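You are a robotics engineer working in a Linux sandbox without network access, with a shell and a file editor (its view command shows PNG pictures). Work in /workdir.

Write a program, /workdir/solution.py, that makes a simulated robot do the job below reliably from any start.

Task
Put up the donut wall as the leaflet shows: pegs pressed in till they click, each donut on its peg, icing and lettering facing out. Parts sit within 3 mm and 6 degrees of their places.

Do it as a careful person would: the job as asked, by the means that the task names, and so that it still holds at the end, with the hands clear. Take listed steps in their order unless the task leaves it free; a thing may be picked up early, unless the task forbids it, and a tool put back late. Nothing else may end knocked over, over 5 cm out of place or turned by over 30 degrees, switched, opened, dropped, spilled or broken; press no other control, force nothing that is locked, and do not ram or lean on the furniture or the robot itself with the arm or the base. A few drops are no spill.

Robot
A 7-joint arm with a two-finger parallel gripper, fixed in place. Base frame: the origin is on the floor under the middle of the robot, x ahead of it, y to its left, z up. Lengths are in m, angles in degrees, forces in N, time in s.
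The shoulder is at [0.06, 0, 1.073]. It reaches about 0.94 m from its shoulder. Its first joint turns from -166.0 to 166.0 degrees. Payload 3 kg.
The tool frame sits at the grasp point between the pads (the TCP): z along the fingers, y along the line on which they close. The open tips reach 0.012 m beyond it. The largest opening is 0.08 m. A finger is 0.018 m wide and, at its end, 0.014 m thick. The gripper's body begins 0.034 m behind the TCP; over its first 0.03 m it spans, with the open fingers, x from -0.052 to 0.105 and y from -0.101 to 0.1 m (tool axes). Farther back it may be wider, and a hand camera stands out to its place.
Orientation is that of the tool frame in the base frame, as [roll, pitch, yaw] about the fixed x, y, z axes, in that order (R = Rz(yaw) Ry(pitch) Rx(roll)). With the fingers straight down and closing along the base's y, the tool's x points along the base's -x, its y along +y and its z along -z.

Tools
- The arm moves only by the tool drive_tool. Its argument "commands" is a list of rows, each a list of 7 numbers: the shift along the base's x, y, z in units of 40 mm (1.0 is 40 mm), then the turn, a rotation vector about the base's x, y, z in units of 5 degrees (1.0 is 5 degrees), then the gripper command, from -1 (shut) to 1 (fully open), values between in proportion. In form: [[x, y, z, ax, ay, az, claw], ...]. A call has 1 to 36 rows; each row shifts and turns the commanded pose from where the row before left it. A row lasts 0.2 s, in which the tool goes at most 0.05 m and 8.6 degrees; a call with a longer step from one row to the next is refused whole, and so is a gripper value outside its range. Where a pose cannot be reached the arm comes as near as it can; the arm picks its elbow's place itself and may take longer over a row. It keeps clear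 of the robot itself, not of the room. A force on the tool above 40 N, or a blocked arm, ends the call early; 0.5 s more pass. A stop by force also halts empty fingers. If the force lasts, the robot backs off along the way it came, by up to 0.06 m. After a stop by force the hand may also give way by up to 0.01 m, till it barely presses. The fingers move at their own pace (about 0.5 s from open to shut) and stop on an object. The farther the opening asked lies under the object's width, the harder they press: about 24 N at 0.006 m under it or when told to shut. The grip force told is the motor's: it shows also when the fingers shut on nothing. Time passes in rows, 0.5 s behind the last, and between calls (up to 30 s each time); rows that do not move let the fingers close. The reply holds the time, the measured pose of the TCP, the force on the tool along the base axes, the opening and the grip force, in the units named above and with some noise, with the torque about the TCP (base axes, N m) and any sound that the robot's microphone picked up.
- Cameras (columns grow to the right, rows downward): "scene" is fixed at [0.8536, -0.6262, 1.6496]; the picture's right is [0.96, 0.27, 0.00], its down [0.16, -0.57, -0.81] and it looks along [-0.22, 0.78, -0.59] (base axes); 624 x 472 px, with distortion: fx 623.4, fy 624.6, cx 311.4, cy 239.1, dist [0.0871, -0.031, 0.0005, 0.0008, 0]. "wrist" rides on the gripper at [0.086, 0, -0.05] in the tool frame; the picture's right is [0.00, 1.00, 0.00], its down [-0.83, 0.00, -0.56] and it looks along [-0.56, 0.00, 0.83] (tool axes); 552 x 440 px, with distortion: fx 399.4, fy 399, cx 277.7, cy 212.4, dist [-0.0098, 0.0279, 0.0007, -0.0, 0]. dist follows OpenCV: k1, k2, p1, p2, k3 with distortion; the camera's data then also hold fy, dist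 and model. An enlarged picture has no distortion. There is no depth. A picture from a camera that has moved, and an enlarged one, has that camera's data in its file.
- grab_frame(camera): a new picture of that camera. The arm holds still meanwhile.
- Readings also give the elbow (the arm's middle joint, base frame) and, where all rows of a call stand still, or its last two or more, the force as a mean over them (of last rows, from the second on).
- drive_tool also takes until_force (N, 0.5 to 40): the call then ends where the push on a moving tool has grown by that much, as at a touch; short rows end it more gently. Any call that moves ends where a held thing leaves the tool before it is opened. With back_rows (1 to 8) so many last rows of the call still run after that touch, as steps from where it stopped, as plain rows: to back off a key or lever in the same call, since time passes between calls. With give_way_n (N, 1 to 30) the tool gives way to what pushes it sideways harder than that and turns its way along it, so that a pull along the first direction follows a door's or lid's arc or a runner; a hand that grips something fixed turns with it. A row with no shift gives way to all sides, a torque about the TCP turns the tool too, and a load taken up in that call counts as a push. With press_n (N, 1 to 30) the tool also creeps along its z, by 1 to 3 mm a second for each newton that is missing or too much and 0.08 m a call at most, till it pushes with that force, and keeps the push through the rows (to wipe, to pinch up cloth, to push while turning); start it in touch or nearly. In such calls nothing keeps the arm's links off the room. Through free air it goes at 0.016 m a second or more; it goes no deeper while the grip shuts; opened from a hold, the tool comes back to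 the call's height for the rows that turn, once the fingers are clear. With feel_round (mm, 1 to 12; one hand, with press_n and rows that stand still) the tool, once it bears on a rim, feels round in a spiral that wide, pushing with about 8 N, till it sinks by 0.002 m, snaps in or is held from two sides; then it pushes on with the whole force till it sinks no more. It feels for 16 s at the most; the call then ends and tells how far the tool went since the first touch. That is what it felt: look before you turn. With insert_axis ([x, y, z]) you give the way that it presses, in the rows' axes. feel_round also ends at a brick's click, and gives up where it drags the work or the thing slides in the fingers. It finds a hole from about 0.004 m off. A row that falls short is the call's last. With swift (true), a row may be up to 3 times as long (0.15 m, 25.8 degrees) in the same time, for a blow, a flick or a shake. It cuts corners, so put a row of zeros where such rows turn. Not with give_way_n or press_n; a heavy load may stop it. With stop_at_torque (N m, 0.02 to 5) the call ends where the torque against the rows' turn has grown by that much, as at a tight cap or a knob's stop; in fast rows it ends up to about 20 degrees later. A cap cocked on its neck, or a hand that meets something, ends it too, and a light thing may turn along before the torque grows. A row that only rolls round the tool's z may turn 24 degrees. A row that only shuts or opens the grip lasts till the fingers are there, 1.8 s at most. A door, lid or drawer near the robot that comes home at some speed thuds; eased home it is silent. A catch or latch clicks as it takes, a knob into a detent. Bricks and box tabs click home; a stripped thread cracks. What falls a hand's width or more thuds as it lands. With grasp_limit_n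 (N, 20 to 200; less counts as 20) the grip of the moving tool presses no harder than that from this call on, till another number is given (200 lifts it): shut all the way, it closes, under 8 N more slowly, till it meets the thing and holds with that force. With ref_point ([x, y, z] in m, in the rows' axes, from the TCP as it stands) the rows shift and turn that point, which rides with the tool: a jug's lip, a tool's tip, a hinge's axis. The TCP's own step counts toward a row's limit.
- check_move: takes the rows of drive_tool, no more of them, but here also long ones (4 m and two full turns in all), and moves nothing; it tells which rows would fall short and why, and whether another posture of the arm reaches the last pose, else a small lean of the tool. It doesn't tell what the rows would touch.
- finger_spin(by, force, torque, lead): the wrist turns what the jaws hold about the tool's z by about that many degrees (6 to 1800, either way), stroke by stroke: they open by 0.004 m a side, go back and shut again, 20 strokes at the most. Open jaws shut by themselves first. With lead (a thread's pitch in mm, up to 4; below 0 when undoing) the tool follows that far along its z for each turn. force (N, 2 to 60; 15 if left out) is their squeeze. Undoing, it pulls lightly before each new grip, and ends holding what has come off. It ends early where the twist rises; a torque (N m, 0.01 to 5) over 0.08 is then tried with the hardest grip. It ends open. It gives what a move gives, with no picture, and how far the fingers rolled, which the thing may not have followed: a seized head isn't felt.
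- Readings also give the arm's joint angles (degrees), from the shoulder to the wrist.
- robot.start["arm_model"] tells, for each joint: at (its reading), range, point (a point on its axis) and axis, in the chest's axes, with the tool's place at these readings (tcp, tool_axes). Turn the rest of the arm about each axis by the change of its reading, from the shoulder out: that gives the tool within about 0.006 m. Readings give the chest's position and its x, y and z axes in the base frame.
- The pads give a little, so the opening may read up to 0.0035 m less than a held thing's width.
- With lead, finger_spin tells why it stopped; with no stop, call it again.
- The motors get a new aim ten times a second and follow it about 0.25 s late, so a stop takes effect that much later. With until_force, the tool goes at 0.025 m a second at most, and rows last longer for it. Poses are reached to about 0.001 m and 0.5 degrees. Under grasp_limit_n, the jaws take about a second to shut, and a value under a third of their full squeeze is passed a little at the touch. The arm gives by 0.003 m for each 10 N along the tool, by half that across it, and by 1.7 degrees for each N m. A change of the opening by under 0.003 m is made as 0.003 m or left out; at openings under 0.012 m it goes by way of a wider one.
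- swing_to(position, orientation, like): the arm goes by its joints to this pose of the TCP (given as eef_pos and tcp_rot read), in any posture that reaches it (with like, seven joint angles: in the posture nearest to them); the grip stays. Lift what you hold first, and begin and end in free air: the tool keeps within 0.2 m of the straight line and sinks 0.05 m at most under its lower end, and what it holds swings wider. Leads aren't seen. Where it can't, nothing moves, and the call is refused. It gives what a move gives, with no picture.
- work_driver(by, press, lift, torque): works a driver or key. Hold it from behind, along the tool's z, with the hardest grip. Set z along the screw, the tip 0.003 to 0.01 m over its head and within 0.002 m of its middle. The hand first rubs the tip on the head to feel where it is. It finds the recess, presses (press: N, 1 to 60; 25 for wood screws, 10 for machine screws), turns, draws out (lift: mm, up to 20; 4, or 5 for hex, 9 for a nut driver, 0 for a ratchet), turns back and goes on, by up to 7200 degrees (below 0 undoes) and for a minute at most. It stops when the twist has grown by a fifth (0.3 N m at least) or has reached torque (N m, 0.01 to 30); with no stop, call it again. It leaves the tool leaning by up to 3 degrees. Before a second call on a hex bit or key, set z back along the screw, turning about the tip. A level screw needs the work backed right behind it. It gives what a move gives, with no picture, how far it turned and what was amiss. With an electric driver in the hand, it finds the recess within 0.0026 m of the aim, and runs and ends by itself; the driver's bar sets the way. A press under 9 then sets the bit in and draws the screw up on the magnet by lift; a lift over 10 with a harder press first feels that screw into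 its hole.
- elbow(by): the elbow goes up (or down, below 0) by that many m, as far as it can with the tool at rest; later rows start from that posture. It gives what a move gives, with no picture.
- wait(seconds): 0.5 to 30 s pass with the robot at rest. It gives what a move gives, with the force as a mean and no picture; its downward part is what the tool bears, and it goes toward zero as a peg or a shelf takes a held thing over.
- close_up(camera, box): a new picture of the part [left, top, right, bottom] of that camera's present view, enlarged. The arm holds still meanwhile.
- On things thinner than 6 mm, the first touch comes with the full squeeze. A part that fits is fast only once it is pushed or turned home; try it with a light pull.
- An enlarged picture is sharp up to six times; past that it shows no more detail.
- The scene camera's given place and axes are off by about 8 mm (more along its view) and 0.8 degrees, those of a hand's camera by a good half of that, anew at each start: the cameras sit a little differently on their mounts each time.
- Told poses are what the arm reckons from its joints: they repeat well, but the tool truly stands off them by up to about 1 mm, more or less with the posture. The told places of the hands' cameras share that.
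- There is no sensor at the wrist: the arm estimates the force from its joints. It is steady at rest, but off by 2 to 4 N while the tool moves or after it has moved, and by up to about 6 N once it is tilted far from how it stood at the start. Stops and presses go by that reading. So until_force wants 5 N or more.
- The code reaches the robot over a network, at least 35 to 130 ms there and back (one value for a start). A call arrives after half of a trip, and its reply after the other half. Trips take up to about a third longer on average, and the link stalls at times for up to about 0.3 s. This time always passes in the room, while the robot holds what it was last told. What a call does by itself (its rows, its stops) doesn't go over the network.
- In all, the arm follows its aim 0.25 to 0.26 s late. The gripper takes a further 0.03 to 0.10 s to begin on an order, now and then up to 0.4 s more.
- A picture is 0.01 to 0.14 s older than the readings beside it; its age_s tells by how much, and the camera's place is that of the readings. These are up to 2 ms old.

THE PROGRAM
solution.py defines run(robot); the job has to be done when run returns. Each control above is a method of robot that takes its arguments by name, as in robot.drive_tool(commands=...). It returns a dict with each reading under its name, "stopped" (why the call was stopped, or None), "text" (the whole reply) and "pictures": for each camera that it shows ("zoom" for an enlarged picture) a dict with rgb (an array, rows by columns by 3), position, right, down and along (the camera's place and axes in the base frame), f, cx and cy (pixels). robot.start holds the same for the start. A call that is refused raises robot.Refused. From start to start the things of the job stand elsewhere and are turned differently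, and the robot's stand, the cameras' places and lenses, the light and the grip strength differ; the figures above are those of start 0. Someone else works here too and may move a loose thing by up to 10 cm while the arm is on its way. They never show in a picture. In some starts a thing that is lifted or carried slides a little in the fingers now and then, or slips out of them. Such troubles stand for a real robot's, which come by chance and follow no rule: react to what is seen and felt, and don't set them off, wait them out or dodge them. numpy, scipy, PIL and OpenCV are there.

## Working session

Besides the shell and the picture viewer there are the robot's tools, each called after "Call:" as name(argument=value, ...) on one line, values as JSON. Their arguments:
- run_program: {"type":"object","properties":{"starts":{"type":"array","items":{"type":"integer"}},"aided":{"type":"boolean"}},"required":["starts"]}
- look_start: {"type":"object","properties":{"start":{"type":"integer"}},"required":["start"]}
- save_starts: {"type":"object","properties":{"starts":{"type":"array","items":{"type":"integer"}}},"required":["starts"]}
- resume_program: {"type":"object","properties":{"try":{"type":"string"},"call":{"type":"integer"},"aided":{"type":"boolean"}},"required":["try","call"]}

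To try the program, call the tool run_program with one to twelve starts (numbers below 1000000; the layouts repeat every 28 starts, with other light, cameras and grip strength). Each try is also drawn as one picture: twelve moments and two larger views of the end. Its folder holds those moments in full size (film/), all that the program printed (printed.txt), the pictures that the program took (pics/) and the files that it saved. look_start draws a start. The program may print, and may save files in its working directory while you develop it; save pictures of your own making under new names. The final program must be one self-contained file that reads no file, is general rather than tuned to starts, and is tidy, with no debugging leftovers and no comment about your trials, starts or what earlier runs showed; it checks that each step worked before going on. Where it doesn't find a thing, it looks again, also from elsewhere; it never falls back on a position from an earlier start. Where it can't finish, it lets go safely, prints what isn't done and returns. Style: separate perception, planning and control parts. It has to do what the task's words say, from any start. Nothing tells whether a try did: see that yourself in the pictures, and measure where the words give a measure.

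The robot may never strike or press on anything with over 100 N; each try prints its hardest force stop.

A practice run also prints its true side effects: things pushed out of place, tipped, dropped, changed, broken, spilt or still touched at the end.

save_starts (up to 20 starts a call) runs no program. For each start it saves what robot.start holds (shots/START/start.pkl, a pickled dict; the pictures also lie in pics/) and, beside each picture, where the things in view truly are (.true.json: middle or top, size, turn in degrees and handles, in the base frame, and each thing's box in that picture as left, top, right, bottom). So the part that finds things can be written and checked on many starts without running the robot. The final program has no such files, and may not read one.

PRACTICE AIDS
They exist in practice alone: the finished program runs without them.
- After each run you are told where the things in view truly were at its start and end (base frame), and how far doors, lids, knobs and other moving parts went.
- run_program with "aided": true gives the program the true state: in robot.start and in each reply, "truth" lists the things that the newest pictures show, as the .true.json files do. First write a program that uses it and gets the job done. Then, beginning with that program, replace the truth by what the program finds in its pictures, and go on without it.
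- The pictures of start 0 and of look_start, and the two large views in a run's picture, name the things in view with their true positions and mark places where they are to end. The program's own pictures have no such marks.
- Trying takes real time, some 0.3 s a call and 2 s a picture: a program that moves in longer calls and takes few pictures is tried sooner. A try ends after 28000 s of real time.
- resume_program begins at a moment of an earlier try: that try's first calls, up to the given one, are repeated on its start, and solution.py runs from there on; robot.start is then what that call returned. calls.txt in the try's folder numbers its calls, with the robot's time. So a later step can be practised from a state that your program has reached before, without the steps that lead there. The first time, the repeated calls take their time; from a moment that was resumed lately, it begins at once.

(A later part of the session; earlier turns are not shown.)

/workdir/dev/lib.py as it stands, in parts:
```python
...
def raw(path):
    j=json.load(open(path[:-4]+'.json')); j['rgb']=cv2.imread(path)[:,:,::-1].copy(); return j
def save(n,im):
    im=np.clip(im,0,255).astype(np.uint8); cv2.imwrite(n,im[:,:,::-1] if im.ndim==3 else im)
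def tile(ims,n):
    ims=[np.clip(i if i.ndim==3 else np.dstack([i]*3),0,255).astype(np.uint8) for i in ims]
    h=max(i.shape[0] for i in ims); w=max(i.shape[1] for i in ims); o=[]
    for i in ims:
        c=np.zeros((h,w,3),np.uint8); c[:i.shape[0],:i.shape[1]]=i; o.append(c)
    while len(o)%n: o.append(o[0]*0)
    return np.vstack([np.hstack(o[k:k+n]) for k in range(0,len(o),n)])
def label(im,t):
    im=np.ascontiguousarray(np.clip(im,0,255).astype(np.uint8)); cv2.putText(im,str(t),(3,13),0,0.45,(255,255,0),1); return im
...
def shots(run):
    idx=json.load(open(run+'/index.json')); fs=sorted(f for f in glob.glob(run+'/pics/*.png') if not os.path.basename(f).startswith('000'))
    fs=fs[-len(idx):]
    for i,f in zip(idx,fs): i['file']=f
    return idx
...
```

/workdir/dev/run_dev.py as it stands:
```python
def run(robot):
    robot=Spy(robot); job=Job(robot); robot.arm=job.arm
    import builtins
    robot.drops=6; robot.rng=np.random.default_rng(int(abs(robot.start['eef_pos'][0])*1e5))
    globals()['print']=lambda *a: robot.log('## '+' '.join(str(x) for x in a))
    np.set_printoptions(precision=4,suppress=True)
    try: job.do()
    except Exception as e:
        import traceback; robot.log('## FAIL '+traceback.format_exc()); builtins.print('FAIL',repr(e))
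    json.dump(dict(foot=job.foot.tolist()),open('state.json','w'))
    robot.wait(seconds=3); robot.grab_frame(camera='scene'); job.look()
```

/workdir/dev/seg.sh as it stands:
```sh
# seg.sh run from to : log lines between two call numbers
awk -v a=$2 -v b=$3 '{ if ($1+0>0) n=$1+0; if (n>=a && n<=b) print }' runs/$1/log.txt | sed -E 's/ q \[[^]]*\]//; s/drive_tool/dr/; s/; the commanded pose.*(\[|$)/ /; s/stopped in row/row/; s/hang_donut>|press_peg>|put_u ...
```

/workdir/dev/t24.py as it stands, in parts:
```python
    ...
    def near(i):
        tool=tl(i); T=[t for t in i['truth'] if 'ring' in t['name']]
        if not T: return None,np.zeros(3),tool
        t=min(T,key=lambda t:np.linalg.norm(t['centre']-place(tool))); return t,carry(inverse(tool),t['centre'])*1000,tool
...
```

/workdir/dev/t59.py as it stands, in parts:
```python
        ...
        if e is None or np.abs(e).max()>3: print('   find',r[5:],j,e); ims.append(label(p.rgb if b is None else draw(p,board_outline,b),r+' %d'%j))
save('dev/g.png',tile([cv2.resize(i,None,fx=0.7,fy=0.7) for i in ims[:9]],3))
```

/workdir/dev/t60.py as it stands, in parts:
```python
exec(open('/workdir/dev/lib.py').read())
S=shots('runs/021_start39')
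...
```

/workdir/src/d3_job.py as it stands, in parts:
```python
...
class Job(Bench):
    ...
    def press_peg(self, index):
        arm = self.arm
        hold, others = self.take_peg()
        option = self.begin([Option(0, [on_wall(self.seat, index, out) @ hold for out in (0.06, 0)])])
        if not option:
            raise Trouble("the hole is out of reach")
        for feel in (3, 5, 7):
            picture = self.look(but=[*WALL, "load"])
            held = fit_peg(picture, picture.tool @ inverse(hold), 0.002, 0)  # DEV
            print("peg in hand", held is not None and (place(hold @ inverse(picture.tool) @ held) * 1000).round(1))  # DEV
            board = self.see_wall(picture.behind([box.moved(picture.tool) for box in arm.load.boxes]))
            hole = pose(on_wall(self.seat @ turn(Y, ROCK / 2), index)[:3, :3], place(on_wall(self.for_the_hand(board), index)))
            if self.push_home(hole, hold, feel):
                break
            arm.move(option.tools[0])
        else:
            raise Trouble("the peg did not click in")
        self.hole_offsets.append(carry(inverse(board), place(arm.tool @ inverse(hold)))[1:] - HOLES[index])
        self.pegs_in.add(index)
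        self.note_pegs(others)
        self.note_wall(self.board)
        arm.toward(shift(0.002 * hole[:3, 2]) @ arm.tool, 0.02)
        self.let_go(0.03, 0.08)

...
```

```bash
cd /workdir && cat > dev/near.py <<'E'
exec(open('/workdir/dev/lib.py').read())
# near.py ncols scale run:call ... shows first wrist (or scene with s suffix) picture at/after call
ims=[]; k=float(sys.argv[2])
for a in sys.argv[3:]:
    r,n=a.split(':'); kind='scene' if n.endswith('s') else 'wrist'; n=int(n.rstrip('s'))
    S=shots('runs/'+r.replace('_','_start')); j,i=[(j,i) for j,i in enumerate(S) if i['n']>=n and i['kind']==kind][0]
    ims.append(label(cv2.resize(raw(i['file'])['rgb'],None,fx=k,fy=k,interpolation=cv2.INTER_AREA),'%s #%d c%d %s'%(r,j,i['n'],i['tag'][-28:])))
save('dev/g.png',tile(ims,int(sys.argv[1])))
E
python dev/near.py 3 0.75 023_32:150s 023_32:196 023_48:38s 023_48:60 023_32:315 023_32:321 023_48:404s 023_48:406 023_29:245
```

```text
(no output)
```

View /workdir/dev/g.png

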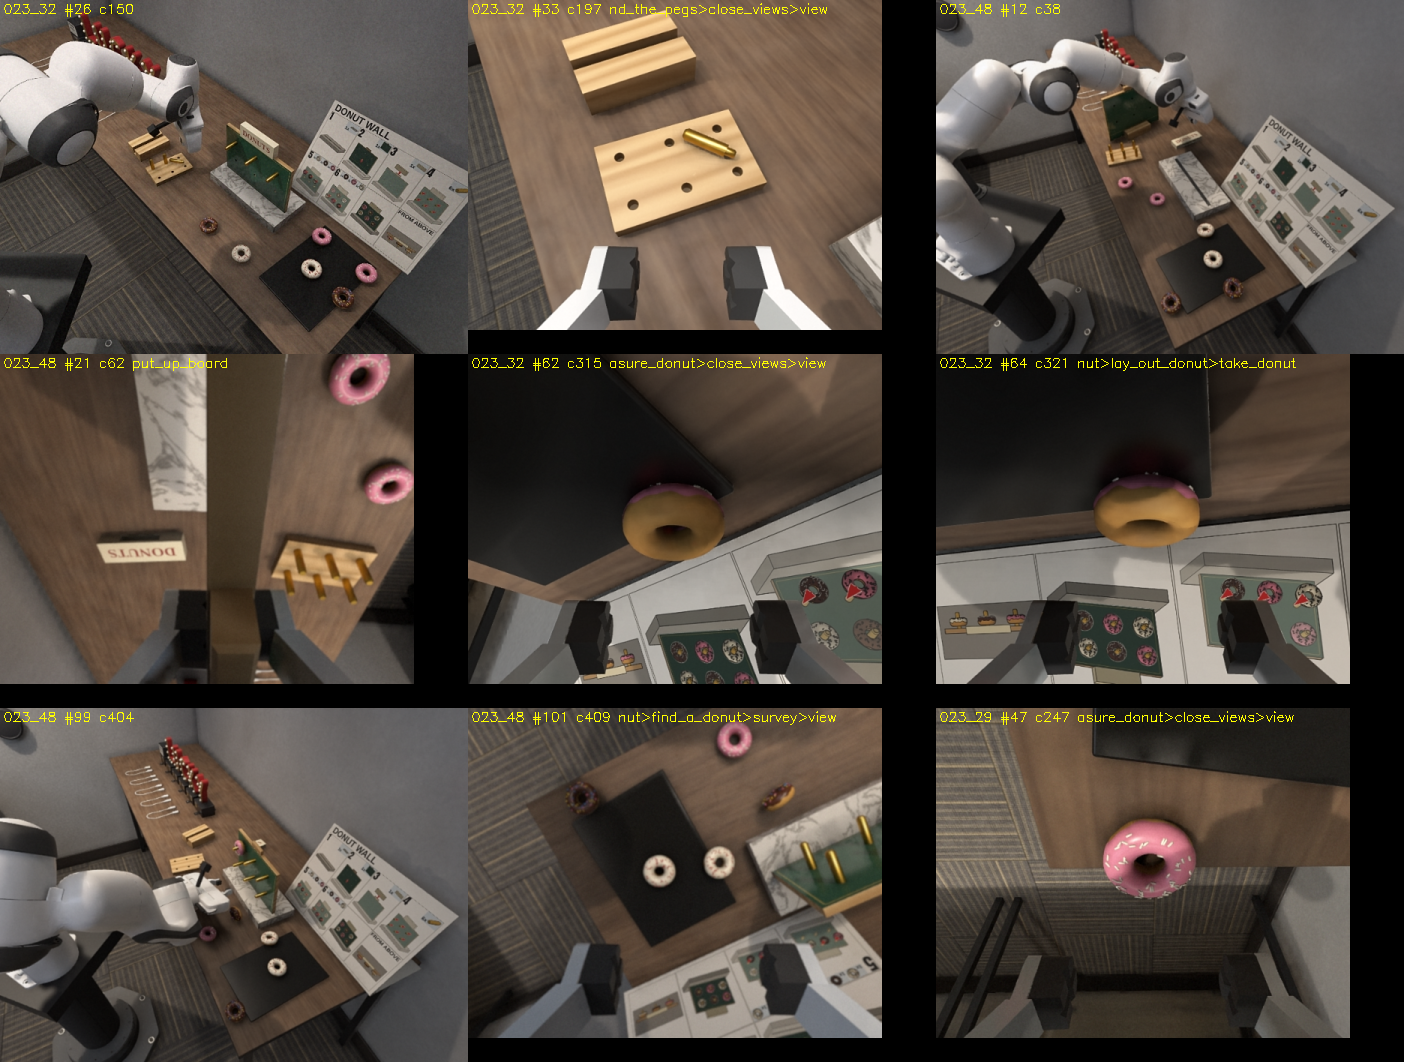

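```bash
cd /workdir; for r in runs/021_start3[68] runs/021_start4[24] runs/023_start{37,39,48,36,29,32}; do echo "$r"; grep -a "## peg in hand\|## sign in hand\|## board miss\|## sign seen" $r/log.txt | sed 's/## //; s/array//g; s/peg in hand//' | tr -s ' ' | tr '\n' ';' | cut -c1-520; echo; done; sh dev/seg.sh 023_start48 640 652 260
```

```text
runs/021_start36
board miss [0.4 0.8 3. ];sign in hand False;sign seen False; [ 1.1 -0.8 0. ]; [ 1.2 -0.3 0. ]; [ 1. -0.9 0. ]; [ 1.7 -0.1 0. ]; [ 0.9 -0.3 0. ]; [ 2.2 -0.1 0. ];sign seen False;sign seen False;

runs/021_start38
board miss [0.7 1.4 1.7];sign in hand False;sign seen False; [ 0.3 -0.4 0. ]; [ 1.1 -0.4 0. ]; [ 1.3 -0. 0. ]; [ 0.3 -0.7 0. ]; [ 1.2 -0.2 0. ]; [-0.1 -0.5 0. ];sign seen False;sign seen False;

runs/021_start42
board miss [-0.5 -0.2 1.8];sign in hand False;sign seen [([-0.0001, 0.0001, -0.0004]), ([ 0.9627, -0.1255, 1.0429])]; [-0.3 -0.5 0. ]; [-0. -0.9 0. ]; [-0.5 -0.3 0. ]; [-0.8 -0.2 0. ]; [-0. -0.1 0. ]; [ 1.4 -0.4 0. ];sign seen False;sign seen False;

runs/021_start44
board miss [-0.3 -0.7 1.3];sign in hand False;sign seen [([ 0. , -0.0012, -0.0005]), ([ 0.149 , -0.0119, 0.1296])]; [0.8 0.4 0. ]; [0.9 0.1 0. ]; [0.7 0.6 0. ]; [0.7 0.5 0. ]; [0.6 0.8 0. ]; [0.4 0.7 0. ];sign seen False;sign seen False;

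runs/023_start37
board miss [-0.4 0.1 0.1];sign in hand False;sign seen False; [-0.1 -0.2 0. ]; [-0.4 -0.4 0. ]; [-1.9 -0.4 0. ]; [-0.7 -0.1 0. ]; [-0.4 -0.6 0. ]; [-1. -0.3 0. ];sign seen False;sign seen False;sign seen False;

runs/023_start39
board miss [0.2 0.1 0.3];sign in hand False;sign seen False; [-0.9 -0.5 0. ]; [ 0.5 -0.1 0. ]; [ 0.7 -0.2 0. ]; [-0.7 -0.2 0. ]; [-0.7 -0.6 0. ]; [ 1.9 -0.8 0. ];sign seen False;sign seen False;

runs/023_start48
board miss [0. 0.5 0.9]; [-0.3 0.1 0. ]; [-0.5 -0.2 0. ]; [-1.9 0.4 0. ]; [-0.7 -0.5 0. ]; [-0.2 0.1 0. ]; [-1. -0.3 0. ];

runs/023_start36
board miss [0. 0.1 2.6];sign in hand False;sign seen False; [ 1.2 -1. 0. ]; [ 1.3 -0.9 0. ]; [ 1.5 -0.6 0. ]; [ 0.8 -0.4 0. ]; [ 1.8 -0.6 0. ]; [ 1.3 -0.4 0. ]; [ 2. -0.5 0. ];sign seen False;sign seen False;

runs/023_start29
board miss [ 0.5 -0. 1.3];sign in hand False;sign seen False; [-1.7 -0. 0. ]; [ 0.9 -0. 0. ]; [6.1 0.2 0. ]; [-1.2 -0.4 0. ]; [-1.7 -0.3 0. ]; [ 0.6 -0.3 0. ];sign seen False;sign seen False;

runs/023_start32
board miss [ 0.3 -0.1 0.4];sign in hand [([-0. , 0.0005, -0.0007]), ([ 1.4566, -0. , -0. ])];sign seen False; [-1.3 -1.2 0. ]; [-1.2 -0.4 0. ]; [-1.1 -0. 0. ]; [-1.4 -0.4 0. ]; [-1.1 -0.2 0. ];sign seen False;

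640 swing_to  t 950 p [0.4611, 0.4098, 0.8128] F [-0.4, -0.2, -1.3] op 0.0638 g 0.0  
641 PIC #166 take_donut
642 dr  t 951 p [0.4647, 0.4146, 0.7844] F [1.5, -0.1, -0.7] op 0.0699 g 0.2  
643 dr {'until_force': 9} t 953 p [0.4705, 0.4198, 0.7562] F [-1.3, 0.6, 7.0] op 0.0699 g 0.1  
644 dr  t 954 p [0.4693, 0.4189, 0.7556] F [0.0, 1.5, 2.4] op 0.0699 g 0.0  
645 dr  t 955 p [0.4698, 0.4197, 0.7572] F [0.5, 3.0, 2.2] op 0.0699 g 0.0  
646 dr  t 956 p [0.4698, 0.4201, 0.7554] F [0.3, 2.8, 3.7] op 0.0699 g 0.1  
647 dr {'grasp_limit_n': 20} t 957 p [0.4701, 0.4207, 0.7557] F [-1.3, 1.5, 10.6] op 0.0575 g 0.0  
648 dr {'grasp_limit_n': 20} t 958 p [0.4682, 0.421, 0.7559] F [-1.2, 1.1, 1.7] op 0.0507 g 1.4 row 1: the force on the tool passed its limit at 40 N (the  
649 wait {'seconds': 0.5} t 959 p [0.4688, 0.4199, 0.7554] F [-1.0, 1.2, -0.1] op 0.0505 g 1.1  
650 wait {'seconds': 0.5} t 960 p [0.4688, 0.4202, 0.7555] F [-0.7, 1.4, 1.5] op 0.0503 g 0.5  
651 wait {'seconds': 0.5} t 961 p [0.4689, 0.4206, 0.7559] F [-1.0, 2.0, 5.3] op 0.0503 g 0.8  
652 wait {'seconds': 0.5} t 962 p [0.4689, 0.4198, 0.7559] F [0.7, 2.7, -0.6] op 0.0503 g 0.1  
## clasp 0.0503 [1.1, 0.5, 0.8, 0.1]
```

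```bash
cd /workdir && for r in runs/023_start{37,39,48,36,29,32}; do echo "$r"; grep -a "## slid" $r/log.txt | sed 's/## slid//' | tr -s ' ' | awk '$NF>0.38' | tr '\n' ';' | cut -c1-900; echo; done; cat runs/023_start*/log.txt | grep -a "## clasp" | sed 's/## clasp //' | tr '\n' ';' | cut -c1-2200
```

```text
runs/023_start37
 [ 2.1 0.9 -1. ] 0.98; [0. 0. 0.] 1.0; [0.2 0. 0. ] 0.97; [0.2 0. 0. ] 0.96; [-0.3 -1.5 0. ] 0.98; [-1.6 -2. 3. ] 0.91; [-1.1 -1.7 2.8] 0.94; [0.4 0.2 0. ] 0.97; [0.4 0.2 0. ] 0.95; [-0.1 -8.3 0.6] 0.42; [0. 0. 0.] 0.98;

runs/023_start39
 [0. 0. 0.] 1.0; [-0.5 -0.4 0.4] 0.93; [-0.5 -0.4 0.4] 0.94; [0. 0. 0.] 0.99; [-0.4 0.2 1.2] 0.99; [-0.4 0.3 1.6] 0.99; [-0.4 0.3 1.6] 0.99; [-1.1 -0.4 0.6] 0.92; [-0.3 -0.3 0. ] 1.0; [0. 0. 0.] 0.99; [0. 0. 0.] 0.99;

runs/023_start48
 [ 0. 0. -0.6] 0.97; [-0.6 -0.3 -0.6] 0.83; [-0.4 -0.2 0.6] 0.94; [-0.5 -0.5 0. ] 0.88; [0. 0. 0.] 1.0; [-0.2 0. 0. ] 0.99; [-0.8 -0.3 -0.6] 0.97; [0.4 0.2 0. ] 0.97; [0.4 0.2 0. ] 0.83; [-0.2 -1.2 0. ] 0.97; [ 0.2 -1. 0. ] 0.82; [-0.4 -0.2 0. ] 0.98; [0.2 0. 0. ] 0.87; [0.2 0. 0. ] 0.87; [0.4 0.2 0. ] 0.72; [-0.2 -0.2 0. ] 0.94; [0. 0. 0.] 0.96; [0. 0. 0.] 0.95; [ 0.4 0.3 -2.4] 0.84; [0. 0. 0.] 0.95; [-0.2 -0.2 0. ] 0.95; [-0.2 -0.2 0. ] 0.87;

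runs/023_start36
 [-0.4 -0.4 0.4] 0.98; [-0.5 -0.5 0. ] 0.98; [-0.2 -6.2 9.8] 0.6; [ 0. -2.4 0. ] 0.94; [-0.7 -2.6 1. ] 0.88; [-0.7 -2.2 3. ] 0.87; [0.2 0.2 0. ] 1.0; [-0.2 -0.2 0.6] 0.96; [ 0.2 -0.1 0. ] 0.97; [-0.7 0.7 2.4] 0.96; [-1.4 0.3 2.2] 0.95; [-0.4 -1.9 0.6] 0.98; [-0.4 -2.1 0. ] 0.97; [-1. -0.8 0.6] 0.89; [-0.8 -0.5 4. ] 0.83; [ 0.8 0.3 -0.6] 0.99; [0.2 0.2 0. ] 0.99; [-1.2 -1.4 -0.6] 0.95; [-2.8 -0.8 -0.4] 0.93; [-4. -1. 0.2] 0.94;

runs/023_start29
 [0. 0. 0.] 0.99; [0. 0. 0.] 0.87; [ 0.2 0. -0.6] 0.78; [ 0.4 -0.5 -0.6] 0.96; [-1.8 -0.7 -1. ] 0.84; [-2. -0.7 -1. ] 0.83; [0. 0. 0.] 0.97; [0. 0. 0.] 0.9;

runs/023_start32
 [-0.1 -0.3 0. ] 0.98; [-0.6 0.1 -0.6] 0.94;

0.0512 [2.4, 3.1, 2.1, 2.9];0.0491 [1.5, 2.6, 2.6, 2.3];0.0499 [2.6, 2.3, 3.1, 2.3];0.0491 [3.7, 2.5, 3.3, 2.2];0.0504 [1.7, 1.9, 1.5, 1.8];0.0499 [1.3, 1.5, 1.3, 1.2];0.0499 [2.3, 3.4, 2.2, 3.4];0.0489 [1.0, 1.9, 0.7, 1.8];0.0497 [2.7, 2.6, 2.4, 1.5];0.0491 [0.2, 1.1, 1.7, 1.2];0.0504 [1.0, 1.2, 1.2, 0.9];0.0506 [1.9, 1.9, 2.0, 2.1];0.049 [1.2, 1.2, 1.5, 2.2];0.0505 [17.8, 2.0, 2.0, 1.0];0.0508 [2.5, 2.7, 3.6, 2.7];0.0499 [24.2, 1.7, 1.5, 1.9];0.0495 [2.5, 2.2, 3.2, 3.0];0.0499 [3.1, 2.4, 2.8, 2.3];0.0503 [3.5, 3.2, 2.1, 2.1];0.0507 [2.3, 2.7, 2.8, 2.2];0.0507 [3.2, 3.7, 2.9, 2.2];0.0499 [2.7, 2.3, 2.9, 2.6];0.0511 [2.9, 2.4, 4.6, 5.3];0.0499 [1.8, 2.5, 1.5, 1.9];0.0511 [3.4, 2.7, 2.5, 3.1];0.0491 [1.2, 1.0, 1.2, 0.4];0.0519 [3.8, 4.0, 4.6, 5.2];0.0499 [2.9, 2.8, 2.0, 1.5];0.0507 [17.8, 2.0, 2.9, 1.9];0.0511 [1.1, 1.1, 1.3, 1.8];0.0503 [14.2, 1.5, 1.7, 1.4];0.0499 [2.0, 2.7, 2.6, 2.3];0.0507 [1.4, 1.4, 2.0, 1.4];0.0511 [2.2, 3.1, 3.2, 3.6];0.0511 [2.5, 2.8, 1.6, 3.3];0.0507 [1.7, 2.2, 2.1, 1.9];0.05 [1.2, 1.7, 1.7, 1.3];0.0507 [1.0, 1.6, 1.6, 1.3];0.05 [1.6, 1.5, 2.5, 2.2];0.0511 [2.3, 2.6, 1.9,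 2.5];0.0511 [1.7, 1.0, 1.7, 1.8];0.0511 [3.3, 3.1, 2.1, 2.1];0.0496 [1.2, 1.0, 0.8, 0.8];0.0509 [2.3, 2.0, 1.6, 3.2];0.0504 [2.0, 2.2, 3.3, 3.0];0.0511 [2.4, 2.3, 2.4, 2.3];0.0509 [2.3, 2.4, 2.5, 2.0];0.0509 [2.0, 1.9, 2.8, 2.4];0.0506 [1.8, 2.3, 2.6, 2.0];0.0506 [2.2, 2.0, 1.9, 1.8];0.0502 [1.2, 0.9, 1.6, 1.8];0.0509 [1.0, 1.1, 0.7, 1.1];0.0516 [3.9, 3.7, 4.6, 3.3];0.0509 [2.8, 1.8, 1.3, 1.3];0.0506 [10.5, 2.1, 2.3, 0.9];0.0504 [1.8, 1.5, 2.0, 1.4];0.0508 [2.6, 1.5, 2.6, 2.6];0.051 [1.5, 1.8, 1.4, 1.9];0.051 [1.8, 1.1, 1.5, 1.5];0.0518 [3.8, 3.5, 4.0, 3.4];0.0505 [1.4, 1.2, 0.9, 0.4];0.0505 [0.7, 1.0, 0.7, 1.1];0.0514 [2.5, 3.1, 3.6, 3.0];0.0505 [0.7, 0.7, 1.1, 0.4];0.049 [1.3, 1.3, 1.0, 1.6];0.0511 [2.0, 2.4, 1.9, 2.6];0.0507 [1.7, 1.6, 1.6, 1.9];0.0503 [1.1, 0.5, 0.8, 0.1];0.0486 [1.3, 1.2, 1.5, 1.1];0.05 [1.3, 0.5, 0.8, 0.6];0.049 [1.3, 0.9, 0.7, 0.9];0.0501 [0.7, 1.2, 0.9, 0.6];0.0505 [1.1, 1.2, 1.4, 1.3];
```

```bash
cd /workdir; wc -l src/*.py dev/run_dev.py dev/dbg.py; cat mk.sh; cat src/a_head.py src/b1_camera.py
```

```text
   137 src/a_head.py
   321 src/b1_camera.py
   159 src/b2_things.py
   172 src/b3_small.py
    93 src/b4_wall.py
   274 src/c1_kin.py
   109 src/c2_grasps.py
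   150 src/d1_arm.py
   140 src/d2_bench.py
   647 src/d3_job.py
    11 dev/run_dev.py
    37 dev/dbg.py
  2250 total
cd /workdir; cat src/a_*.py src/b*.py src/c*.py src/d*.py dev/dbg.py dev/run_dev.py > solution.py; python -c "exec(open('solution.py').read())"
"""Puts up the donut wall: board into the foot, sign on its tab, six pegs, six donuts.

Poses are 4 x 4 matrices in the base frame; lengths are in m and angles in degrees, but for the
planner's joint vectors, which are in radians. The frames of the foot, the board and the sign have
their origin in the middle of the underside, x away from the onlooker, y to the left and z up.
A peg's frame lies in its shoulder and a donut's in its middle, with z out of the wall.
"""
import collections
import contextlib
import copy
import itertools
import warnings

import cv2
import numpy as np
from scipy import ndimage
from scipy.spatial.transform import Rotation

# ------------------------------------------------------------------------------------------------
# The kit and the leaflet's plan
# ------------------------------------------------------------------------------------------------
TABLE_Z = 0.74
FOOT = np.array([0.140, 0.290, 0.032])
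SLOT = np.array([0.0128, 0.261, 0.024])
SLOT_X = -0.004
BOARD = np.array([0.012, 0.260, 0.200])
TAB = np.array([0.010, 0.060, 0.016])
BOARD_HOLDER = np.array([0.080, 0.120, 0.035])
SIGN = np.array([0.020, 0.130, 0.042])
PEG_RADIUS, PEG_BODY, PEG_TENON = 0.006, 0.042, 0.009
PEG_HOLDER = np.array([0.084, 0.136, 0.016])
PEG_PITCH = 0.048
DONUT_RADIUS, DONUT_HOLE, DONUT_HEIGHT = 0.027, 0.0087, 0.020
DONUT_STANDOFF, DONUT_SAG = 0.0165, 0.0027
HOLE_RADIUS = 0.00425
HOLES = [(y, z) for z in (0.158, 0.082) for y in (0.085, 0.0, -0.085)]
PEG_ORDER = [0, 1, 2, 5, 4, 3]
ICINGS = ["pink", "brown", "white", "white", "pink", "brown"]

X, Y, Z = np.eye(3)


class Trouble(Exception):
    """A step did not work."""


class Missing(Trouble):
    """A thing was looked for everywhere in vain."""


# ------------------------------------------------------------------------------------------------
# Geometry
# ------------------------------------------------------------------------------------------------
def unit(v):
    return v / np.maximum(np.linalg.norm(v, axis=-1, keepdims=True), 1e-12)


def pose(rotation=np.eye(3), position=(0, 0, 0)):
    result = np.eye(4)
    result[:3, :3], result[:3, 3] = rotation, position
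    return result


def shift(*offset):
    return pose(position=offset if len(offset) == 3 else offset[0])


def turn(axis, degrees):
    return pose(cv2.Rodrigues(np.radians(degrees) * np.asarray(axis, float))[0])


def inverse(frame):
    return pose(frame[:3, :3].T, -frame[:3, :3].T @ frame[:3, 3])


def carry(frame, points):
    return np.asarray(points) @ frame[:3, :3].T + frame[:3, 3]


def place(frame):
    return frame[:3, 3]


def nudge(step):
    """The small motion that a shift (m) and a rotation vector (degrees) stand for."""
    return pose(cv2.Rodrigues(np.radians(np.asarray(step[3:6], float)))[0], step[:3])


def difference(start, end):
    """Shift and rotation vector (degrees) from one pose to another, in base axes."""
    rotation = Rotation.from_matrix(end[:3, :3] @ start[:3, :3].T)
    return place(end) - place(start), rotation.as_rotvec(degrees=True)


def apart(first, second):
    """Distance and angle between two poses."""
    return tuple(np.linalg.norm(part) for part in difference(first, second))


def standing(x, y, yaw, z=TABLE_Z):
    return shift(x, y, z) @ turn(Z, yaw)


def heading(vector):
    return np.degrees(np.arctan2(vector[1], vector[0]))


def bearing(degrees):
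    return np.array([np.cos(np.radians(degrees)), np.sin(np.radians(degrees)), 0.0])


def either_way(*values):
    return (0, *values, *(-value for value in values))


def along_axis(axis, position):
    """A pose whose z is the given axis."""
    axis = unit(axis)
    side = unit(np.cross(axis, X if abs(axis[0]) < 0.9 else Y))
    return pose(np.c_[np.cross(side, axis), side, axis], position)


def on_wall(board, index, standoff=0.0, sag=0.0):
    """The frame of a peg or donut this far out from a hole of the board; its x points up."""
    y, z = HOLES[index]
    return board @ pose(np.c_[Z, Y, -X], (-BOARD[0] / 2 - standoff, y, z - sag))


def donut_place(board, index):
    return on_wall(board, index, DONUT_STANDOFF, DONUT_SAG)


def lean_of(board):
    """How far the board leans back."""
    return -np.degrees(np.arcsin(board[2, 0]))


# ------------------------------------------------------------------------------------------------
# Perception: pictures and the fitting of outlines
# ------------------------------------------------------------------------------------------------
CAMERA = pose(np.c_[[0, 1, 0], [-0.8270, 0, -0.5622], [-0.5622, 0, 0.8270]], [0.086, 0, -0.05])
LIGHT, WARM, GOLD = np.eye(3)
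HUES = np.float32([[100, -100, 0], [-100, 200, -100]])


def tones(rgb):
    """Brightness, and two hues that shadows leave alone: red over green, and yellow beyond that."""
    return 0.5 * rgb.mean(-1), *np.moveaxis(np.log(rgb + 6) @ HUES.T, -1, 0)


class Box:
    """A box of the given size round the origin of a pose."""

    def __init__(self, frame, size):
        self.frame, self.half = frame, np.asarray(size, float) / 2

    @classmethod
    def between(cls, frame, low, high):
        low, high = np.minimum(low, high), np.maximum(low, high)
        return cls(frame @ shift((low + high) / 2), high - low)

    @classmethod
    def on(cls, frame, size):
        """The box that stands on the origin of the pose."""
        return cls(frame @ shift(0, 0, size[2] / 2), size)

    def moved(self, frame):
        return Box(frame @ self.frame, 2 * self.half)

    def grown(self, margin):
        return Box(self.frame, 2 * (self.half + margin))

    def filled(self, spacing):
        """Points throughout the box."""
        return carry(self.frame, grid(*[np.linspace(-half, half, 2 + int(2 * half / spacing)) for half in self.half]))

    def holds(self, point, margin=0.0):
        return bool((np.abs(carry(inverse(self.frame), point)) < self.half + margin).all())

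    def hides(self, eye, points):
        start = carry(inverse(self.frame), eye)
        way = carry(inverse(self.frame), points) - start
        way = np.where(np.abs(way) < 1e-9, 1e-9, way)
        first, second = (-self.half - start) / way, (self.half - start) / way
        enter, leave = np.minimum(first, second).max(-1), np.maximum(first, second).min(-1)
        return (enter < leave) & (enter < 1) & (leave > 0)


def finger_boxes(opening):
    """The two fingers in the tool frame."""
    steps = [(0.0105, 0.0145, -0.010, 0.012), (0.0105, 0.021, -0.022, -0.010), (0.012, 0.027, -0.036, -0.022)]
    return [Box.between(np.eye(4), (-x, side * opening / 2, back), (x, side * (opening / 2 + y), front))
            for side in (-1, 1) for x, y, back, front in steps]


def board_boxes(board):
    return [Box.on(board, BOARD), Box.on(board @ shift(0, 0, BOARD[2]), TAB)]


def peg_box(peg):
    return Box.between(peg, (-PEG_RADIUS, -PEG_RADIUS, -PEG_TENON), (PEG_RADIUS, PEG_RADIUS, PEG_BODY))


def donut_boxes(donut):
    """Three boxes that together are about the donut's size."""
    return [Box(donut @ turn(Z, angle), (2 * DONUT_RADIUS, 1.15 * DONUT_RADIUS, DONUT_HEIGHT)) for angle in (0, 60, 120)]


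class Picture:
    """A picture of the hand's camera.

    `mount` is how the camera truly sits off its told place, and `gain` undoes its colour cast.
    """

    def __init__(self, shot, mount, gain, opening):
        self.raw = np.asarray(shot["rgb"], np.float32)
        self.rgb = self.raw * np.float32(gain)
        self.size = np.array(self.raw.shape[1::-1])
        u, _, v = np.linalg.svd(np.c_[shot["right"], shot["down"], shot["along"]])
        self.told = pose(u @ v, shot["position"])
        self.tool = self.told @ inverse(CAMERA)
        self.mount, self.opening = mount, opening
        self.focal = np.array([shot["f"], shot.get("fy", shot["f"])])
        self.centre = np.array([shot["cx"], shot["cy"]])
        self.lens = np.asarray(shot.get("dist", np.zeros(5)), float)
        self.screens = [box.moved(self.tool).grown(0.0015) for box in finger_boxes(opening)]

    @property
    def frame(self):
        return self.told @ self.mount

    @property
    def eye(self):
        return place(self.frame)

    def behind(self, boxes, margin=0.002):
        """The same picture, in which these boxes count as hiding the view too."""
        other = copy.copy(self)
        other.screens = self.screens + [box.grown(margin) for box in boxes]
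        return other

    def _distort(self, flat):
        k1, k2, p1, p2, k3 = self.lens
        x, y = flat[..., 0], flat[..., 1]
        r2 = np.minimum(x * x + y * y, 2.0)
        gain = 1 + r2 * (k1 + r2 * (k2 + r2 * k3))
        return np.stack([x * gain + 2 * p1 * x * y + p2 * (r2 + 2 * x * x),
                         y * gain + 2 * p2 * x * y + p1 * (r2 + 2 * y * y)], -1)

    def project(self, points, remount=np.eye(4)):
        seen = carry(inverse(self.frame @ remount), points)
        flat = np.clip(seen[..., :2] / np.maximum(seen[..., 2:], 1e-4), -5, 5)
        return self._distort(flat) * self.focal + self.centre

    def rays(self, pixels):
        flat = target = (np.asarray(pixels, float) - self.centre) / self.focal
        for _ in range(4):
            flat = flat + target - self._distort(flat)
        return unit(np.concatenate([flat, np.ones_like(flat[..., :1])], -1)) @ self.frame[:3, :3].T

    def at_height(self, pixels, z):
        rays = self.rays(pixels)
        return self.eye + rays * (z - self.eye[2]) / np.minimum(rays[..., 2:], -1e-3)

    def shows(self, points, rim=3):
        pixels = self.project(points)
        shown = ((pixels > rim) & (pixels < self.size - 1 - rim)).all(-1)
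        for box in self.screens:
            shown &= ~box.hides(self.eye, points)
        return shown

    def looks_down_on(self, points):
        return unit(self.eye - points)[..., 2] > 0.53

    def sample(self, pixels, image=None):
        pixels = np.asarray(pixels, np.float32)
        grid = pixels.reshape(pixels.shape[0], -1, 2)
        values = cv2.remap(self.rgb if image is None else image, grid, None, cv2.INTER_LINEAR,
                           borderMode=cv2.BORDER_REPLICATE)
        return values.reshape(pixels.shape[:-1] + values.shape[2:])

    def tones_at(self, points):
        """Brightness and the two hues at those of the points that the picture shows."""
        points = np.reshape(points, (-1, 3))
        return tones(self.sample(self.project(points), cv2.GaussianBlur(self.rgb, (0, 0), 0.7))[self.shows(points)])

    def scale(self, point):
        """Pixels to the metre at this point."""
        return self.focal[0] / max(carry(inverse(self.frame), point)[2], 0.02)


class Plan:
    """A picture redrawn on the xy plane of a pose: rows run along its x, columns along its y."""

    def __init__(self, picture, frame, radius, cell):
        self.frame, self.cell, self.middle = frame, cell, int(radius / cell)
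        ticks = np.arange(-self.middle, self.middle + 1) * cell
        points = carry(frame, np.stack(np.meshgrid(ticks, ticks, [0.0], indexing="ij"), -1)[:, :, 0])
        pixels, blur = picture.project(points), max(0.4 * cell * picture.scale(place(frame)), 0.6)
        self.light, self.warm, self.gold = tones(picture.sample(pixels, cv2.GaussianBlur(picture.rgb, (0, 0), blur)))
        self.glare = picture.sample(pixels, picture.raw).max(-1) > 250
        self.points, self.shown = points, picture.shows(points)

    def search(self, layers, score, step):
        """The best score and pose of a pattern that repeats after half a turn.

        `score` gets a function mean(layer, x, y) over the ranges x and y of the pattern; the last
        layer is the share that the picture shows.
        """
        stack = np.dstack([layer * self.shown for layer in layers] + [self.shown]).astype(np.float32)
        size, pad, best = stack.shape[0], int(0.2 / self.cell), (-np.inf, None)
        for angle in np.arange(0, 180, step):
            spin = cv2.getRotationMatrix2D((self.middle, self.middle), -angle, 1)
            sums = cv2.integral(np.pad(cv2.warpAffine(stack, spin, (size, size)), ((pad, pad), (pad, pad), (0, 0))),
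                                sdepth=cv2.CV_32F).transpose(2, 0, 1).copy()

            def mean(layer, x, y):
                r0, c0 = (int(round(pad + 0.5 + low / self.cell)) for low in (min(x), min(y)))
                r1, c1 = (int(round(pad + 0.5 + high / self.cell)) for high in (max(x), max(y)))
                corner = [sums[layer, r:r + size, c:c + size] for r in (r0, r1) for c in (c0, c1)]
                return (corner[0] - corner[1] - corner[2] + corner[3]) / ((r1 - r0) * (c1 - c0))

            scores = score(mean)
            row, column = np.unravel_index(np.argmax(scores), scores.shape)
            if scores[row, column] > best[0]:
                offset = shift((row - self.middle) * self.cell, (column - self.middle) * self.cell, 0)
                best = scores[row, column], self.frame @ turn(Z, angle) @ offset
        return best


def edge(start, end, inward, tint=None, spacing=0.006):
    """Sample points of a straight edge. Inward of it lies more of the colour `tint`; None: any change."""
    start, end = np.asarray(start, float), np.asarray(end, float)
    count = max(2, int(np.linalg.norm(end - start) / spacing))
    points = start + np.outer((np.arange(count) + 1) / (count + 1), end - start)
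    return curve(points, end - start, inward, tint)


def curve(points, tangents, inward, tint=None):
    parts = [points, unit(np.asarray(tangents, float)), inward, np.zeros(3) if tint is None else tint]
    return np.stack(np.broadcast_arrays(*parts), 1)


def part_outline(outline, frame, eye):
    """The edge samples of a part that has this pose in the thing."""
    samples = outline(carry(inverse(frame), eye))
    samples[:, :3] = samples[:, :3] @ frame[:3, :3].T
    samples[:, 0] += place(frame)
    return samples


def polygon(corners, tint=None, spacing=0.006):
    corners = np.asarray(corners, float)
    ends = np.roll(corners, -1, 0)
    return np.concatenate([edge(a, b, unit(corners.mean(0) - (a + b) / 2), tint, spacing)
                           for a, b in zip(corners, ends)])


def rectangle(size, z, x=0.0):
    return [(x + i * size[0] / 2, j * size[1] / 2, z) for i, j in ((-1, -1), (1, -1), (1, 1), (-1, 1))]


def grid(xs, ys, zs):
    return np.stack(np.meshgrid(xs, ys, zs, indexing="ij"), -1).reshape(-1, 3)


def box_outline(size, eye, tint, spacing=0.004):
    """The silhouette of a box that stands on the origin."""
    half, middle, edges = size / 2, Z * size[2] / 2, []
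    for (i, j), a, b in itertools.product(itertools.permutations(range(3), 2), (-1, 1), (-1, 1)):
        if a * (eye - middle)[i] > half[i] and b * (eye - middle)[j] <= half[j]:
            first, second, third = np.eye(3)[[i, j, 3 - i - j]]
            centre = middle + (a * first + b * second) * half
            edges.append(edge(centre - third * half, centre + third * half, -a * first - b * second, tint, spacing))
    return np.concatenate(edges)


def trace(picture, samples, frame, reach):
    """Finds each sample's edge within `reach` of where it should be.

    Gives the samples in view, where their edges lie in the picture, the normals and the contrast.
    """
    samples = samples[picture.shows(carry(frame, samples[:, 0]), rim=5)]
    if not len(samples):
        return np.zeros((0, 3)), np.zeros((0, 2)), np.zeros((0, 2)), np.zeros(0)
    points, tangents, inward, tint = samples.transpose(1, 0, 2)
    pixels = picture.project(carry(frame, points))
    along = unit(picture.project(carry(frame, points + 1e-4 * tangents)) - pixels)
    normal = along[:, ::-1] * (1, -1)
    normal *= np.sign(((picture.project(carry(frame, points + 1e-4 * inward)) - pixels) * normal).sum(1))[:, None]
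    span = max(2.0, max(reach, 0.0012) * picture.scale(carry(frame, points.mean(0))))
    offsets = np.arange(-int(2 * span) - 6, int(2 * span) + 7) / 2
    grid = (pixels[:, None, None] + offsets[:, None, None] * normal[:, None, None]
            + np.arange(-2, 3)[:, None] * along[:, None, None])
    profile = picture.sample(grid).mean(2)
    slope = 2 * ndimage.gaussian_filter1d(profile, 1.6, axis=1, order=1, mode="nearest")
    level = 6 + ndimage.gaussian_filter1d(profile, 8, axis=1, mode="nearest")
    slope = np.dstack([0.5 * slope.mean(-1), slope / level @ HUES.T])
    contrast = np.where(tint.any(1)[:, None], np.einsum("nkc,nc->nk", slope, tint), np.linalg.norm(slope, axis=2))
    peak = (contrast >= np.roll(contrast, 1, 1)) & (contrast >= np.roll(contrast, -1, 1)) & (np.abs(offsets) <= span)
    index = np.argmax(np.where(peak, contrast * np.exp(-0.7 * (offsets / span) ** 2), -1), 1).clip(1, len(offsets) - 2)
    rows = np.arange(len(index))
    before, top, after = (contrast[rows, index + k] for k in (-1, 0, 1))
    offset = offsets[index] + np.clip(0.25 * (after - before) / np.maximum(2 * top - before - after, 1e-6), -0.5, 0.5)
    return points, pixels + offset[:, None] * normal, normal, np.where(peak[rows, index], np.maximum(top, 0), 0)


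def settle(residuals, step, slack, weight, spread, rounds=4):
    """Robust least squares in which each unknown is also drawn to zero according to its slack."""
    free = np.flatnonzero(slack)
    for _ in range(rounds):
        misses = residuals(step)
        slopes = np.stack([(residuals(step + 1e-3 * slack * (np.arange(len(step)) == k)) - misses) / 1e-3
                           for k in free], 1)
        weighted = slopes.T * weight / (spread ** 2 + misses ** 2)
        step = step.copy()
        step[free] -= slack[free] * np.linalg.solve(weighted @ slopes + np.eye(len(free)),
                                                    weighted @ misses + step[free] / slack[free])
    return step


def fit(pictures, outline, guess, slack, reach=0.008, swell=0.0, mount_slack=np.zeros(6)):
    """Moves `guess` till the outline lies on the pictures' edges.

    `outline` gives the edge samples seen from an eye in the thing's frame. `slack` tells how far
    the pose may be off along and about its own axes, and `swell` by how many pixels blur may make
    the thing look larger or smaller. Returns the pose, the share of the outline that was found,
    and the change of the camera's mount.
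    """
    slack, step, support = np.r_[slack, mount_slack, swell], np.zeros(13), 0.0
    mounts = [picture.mount for picture in pictures]
    for span in reach * np.array([1, 0.7, 0.45, 0.25, 0.12, 0.06]):
        frame, marks = guess @ nudge(step[:6]), []
        for picture, mount in zip(pictures, mounts):
            picture.mount = mount @ nudge(step[6:12])
            marks.append(trace(picture, outline(carry(inverse(frame), picture.eye)), frame, span))
            picture.mount = mount

        def residuals(trial):
            moved, remount = guess @ nudge(trial[:6]), nudge(trial[6:12])
            return trial[12] + np.concatenate([((picture.project(carry(moved, points), remount) - found) * normal).sum(1)
                                               for picture, (points, found, normal, _) in zip(pictures, marks)])

        contrast = np.concatenate([mark[3] for mark in marks])
        if len(contrast) < 8:
            return guess, 0.0, np.eye(4)
        weight = contrast ** 2 / (contrast ** 2 + 2.0 ** 2)
        scale = pictures[0].scale(place(frame))
        step = settle(residuals, step, slack, weight, max(0.4, 0.2 * span * scale))
        support = np.mean((np.abs(residuals(step)) < max(1.0, 0.0006 * scale)) & (contrast > 1.0))
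    return guess @ nudge(step[:6]), support, nudge(step[6:12])


def ground(picture, z):
    """The level pose at this height in the middle of the picture."""
    return shift(picture.at_height(picture.centre, z))
```

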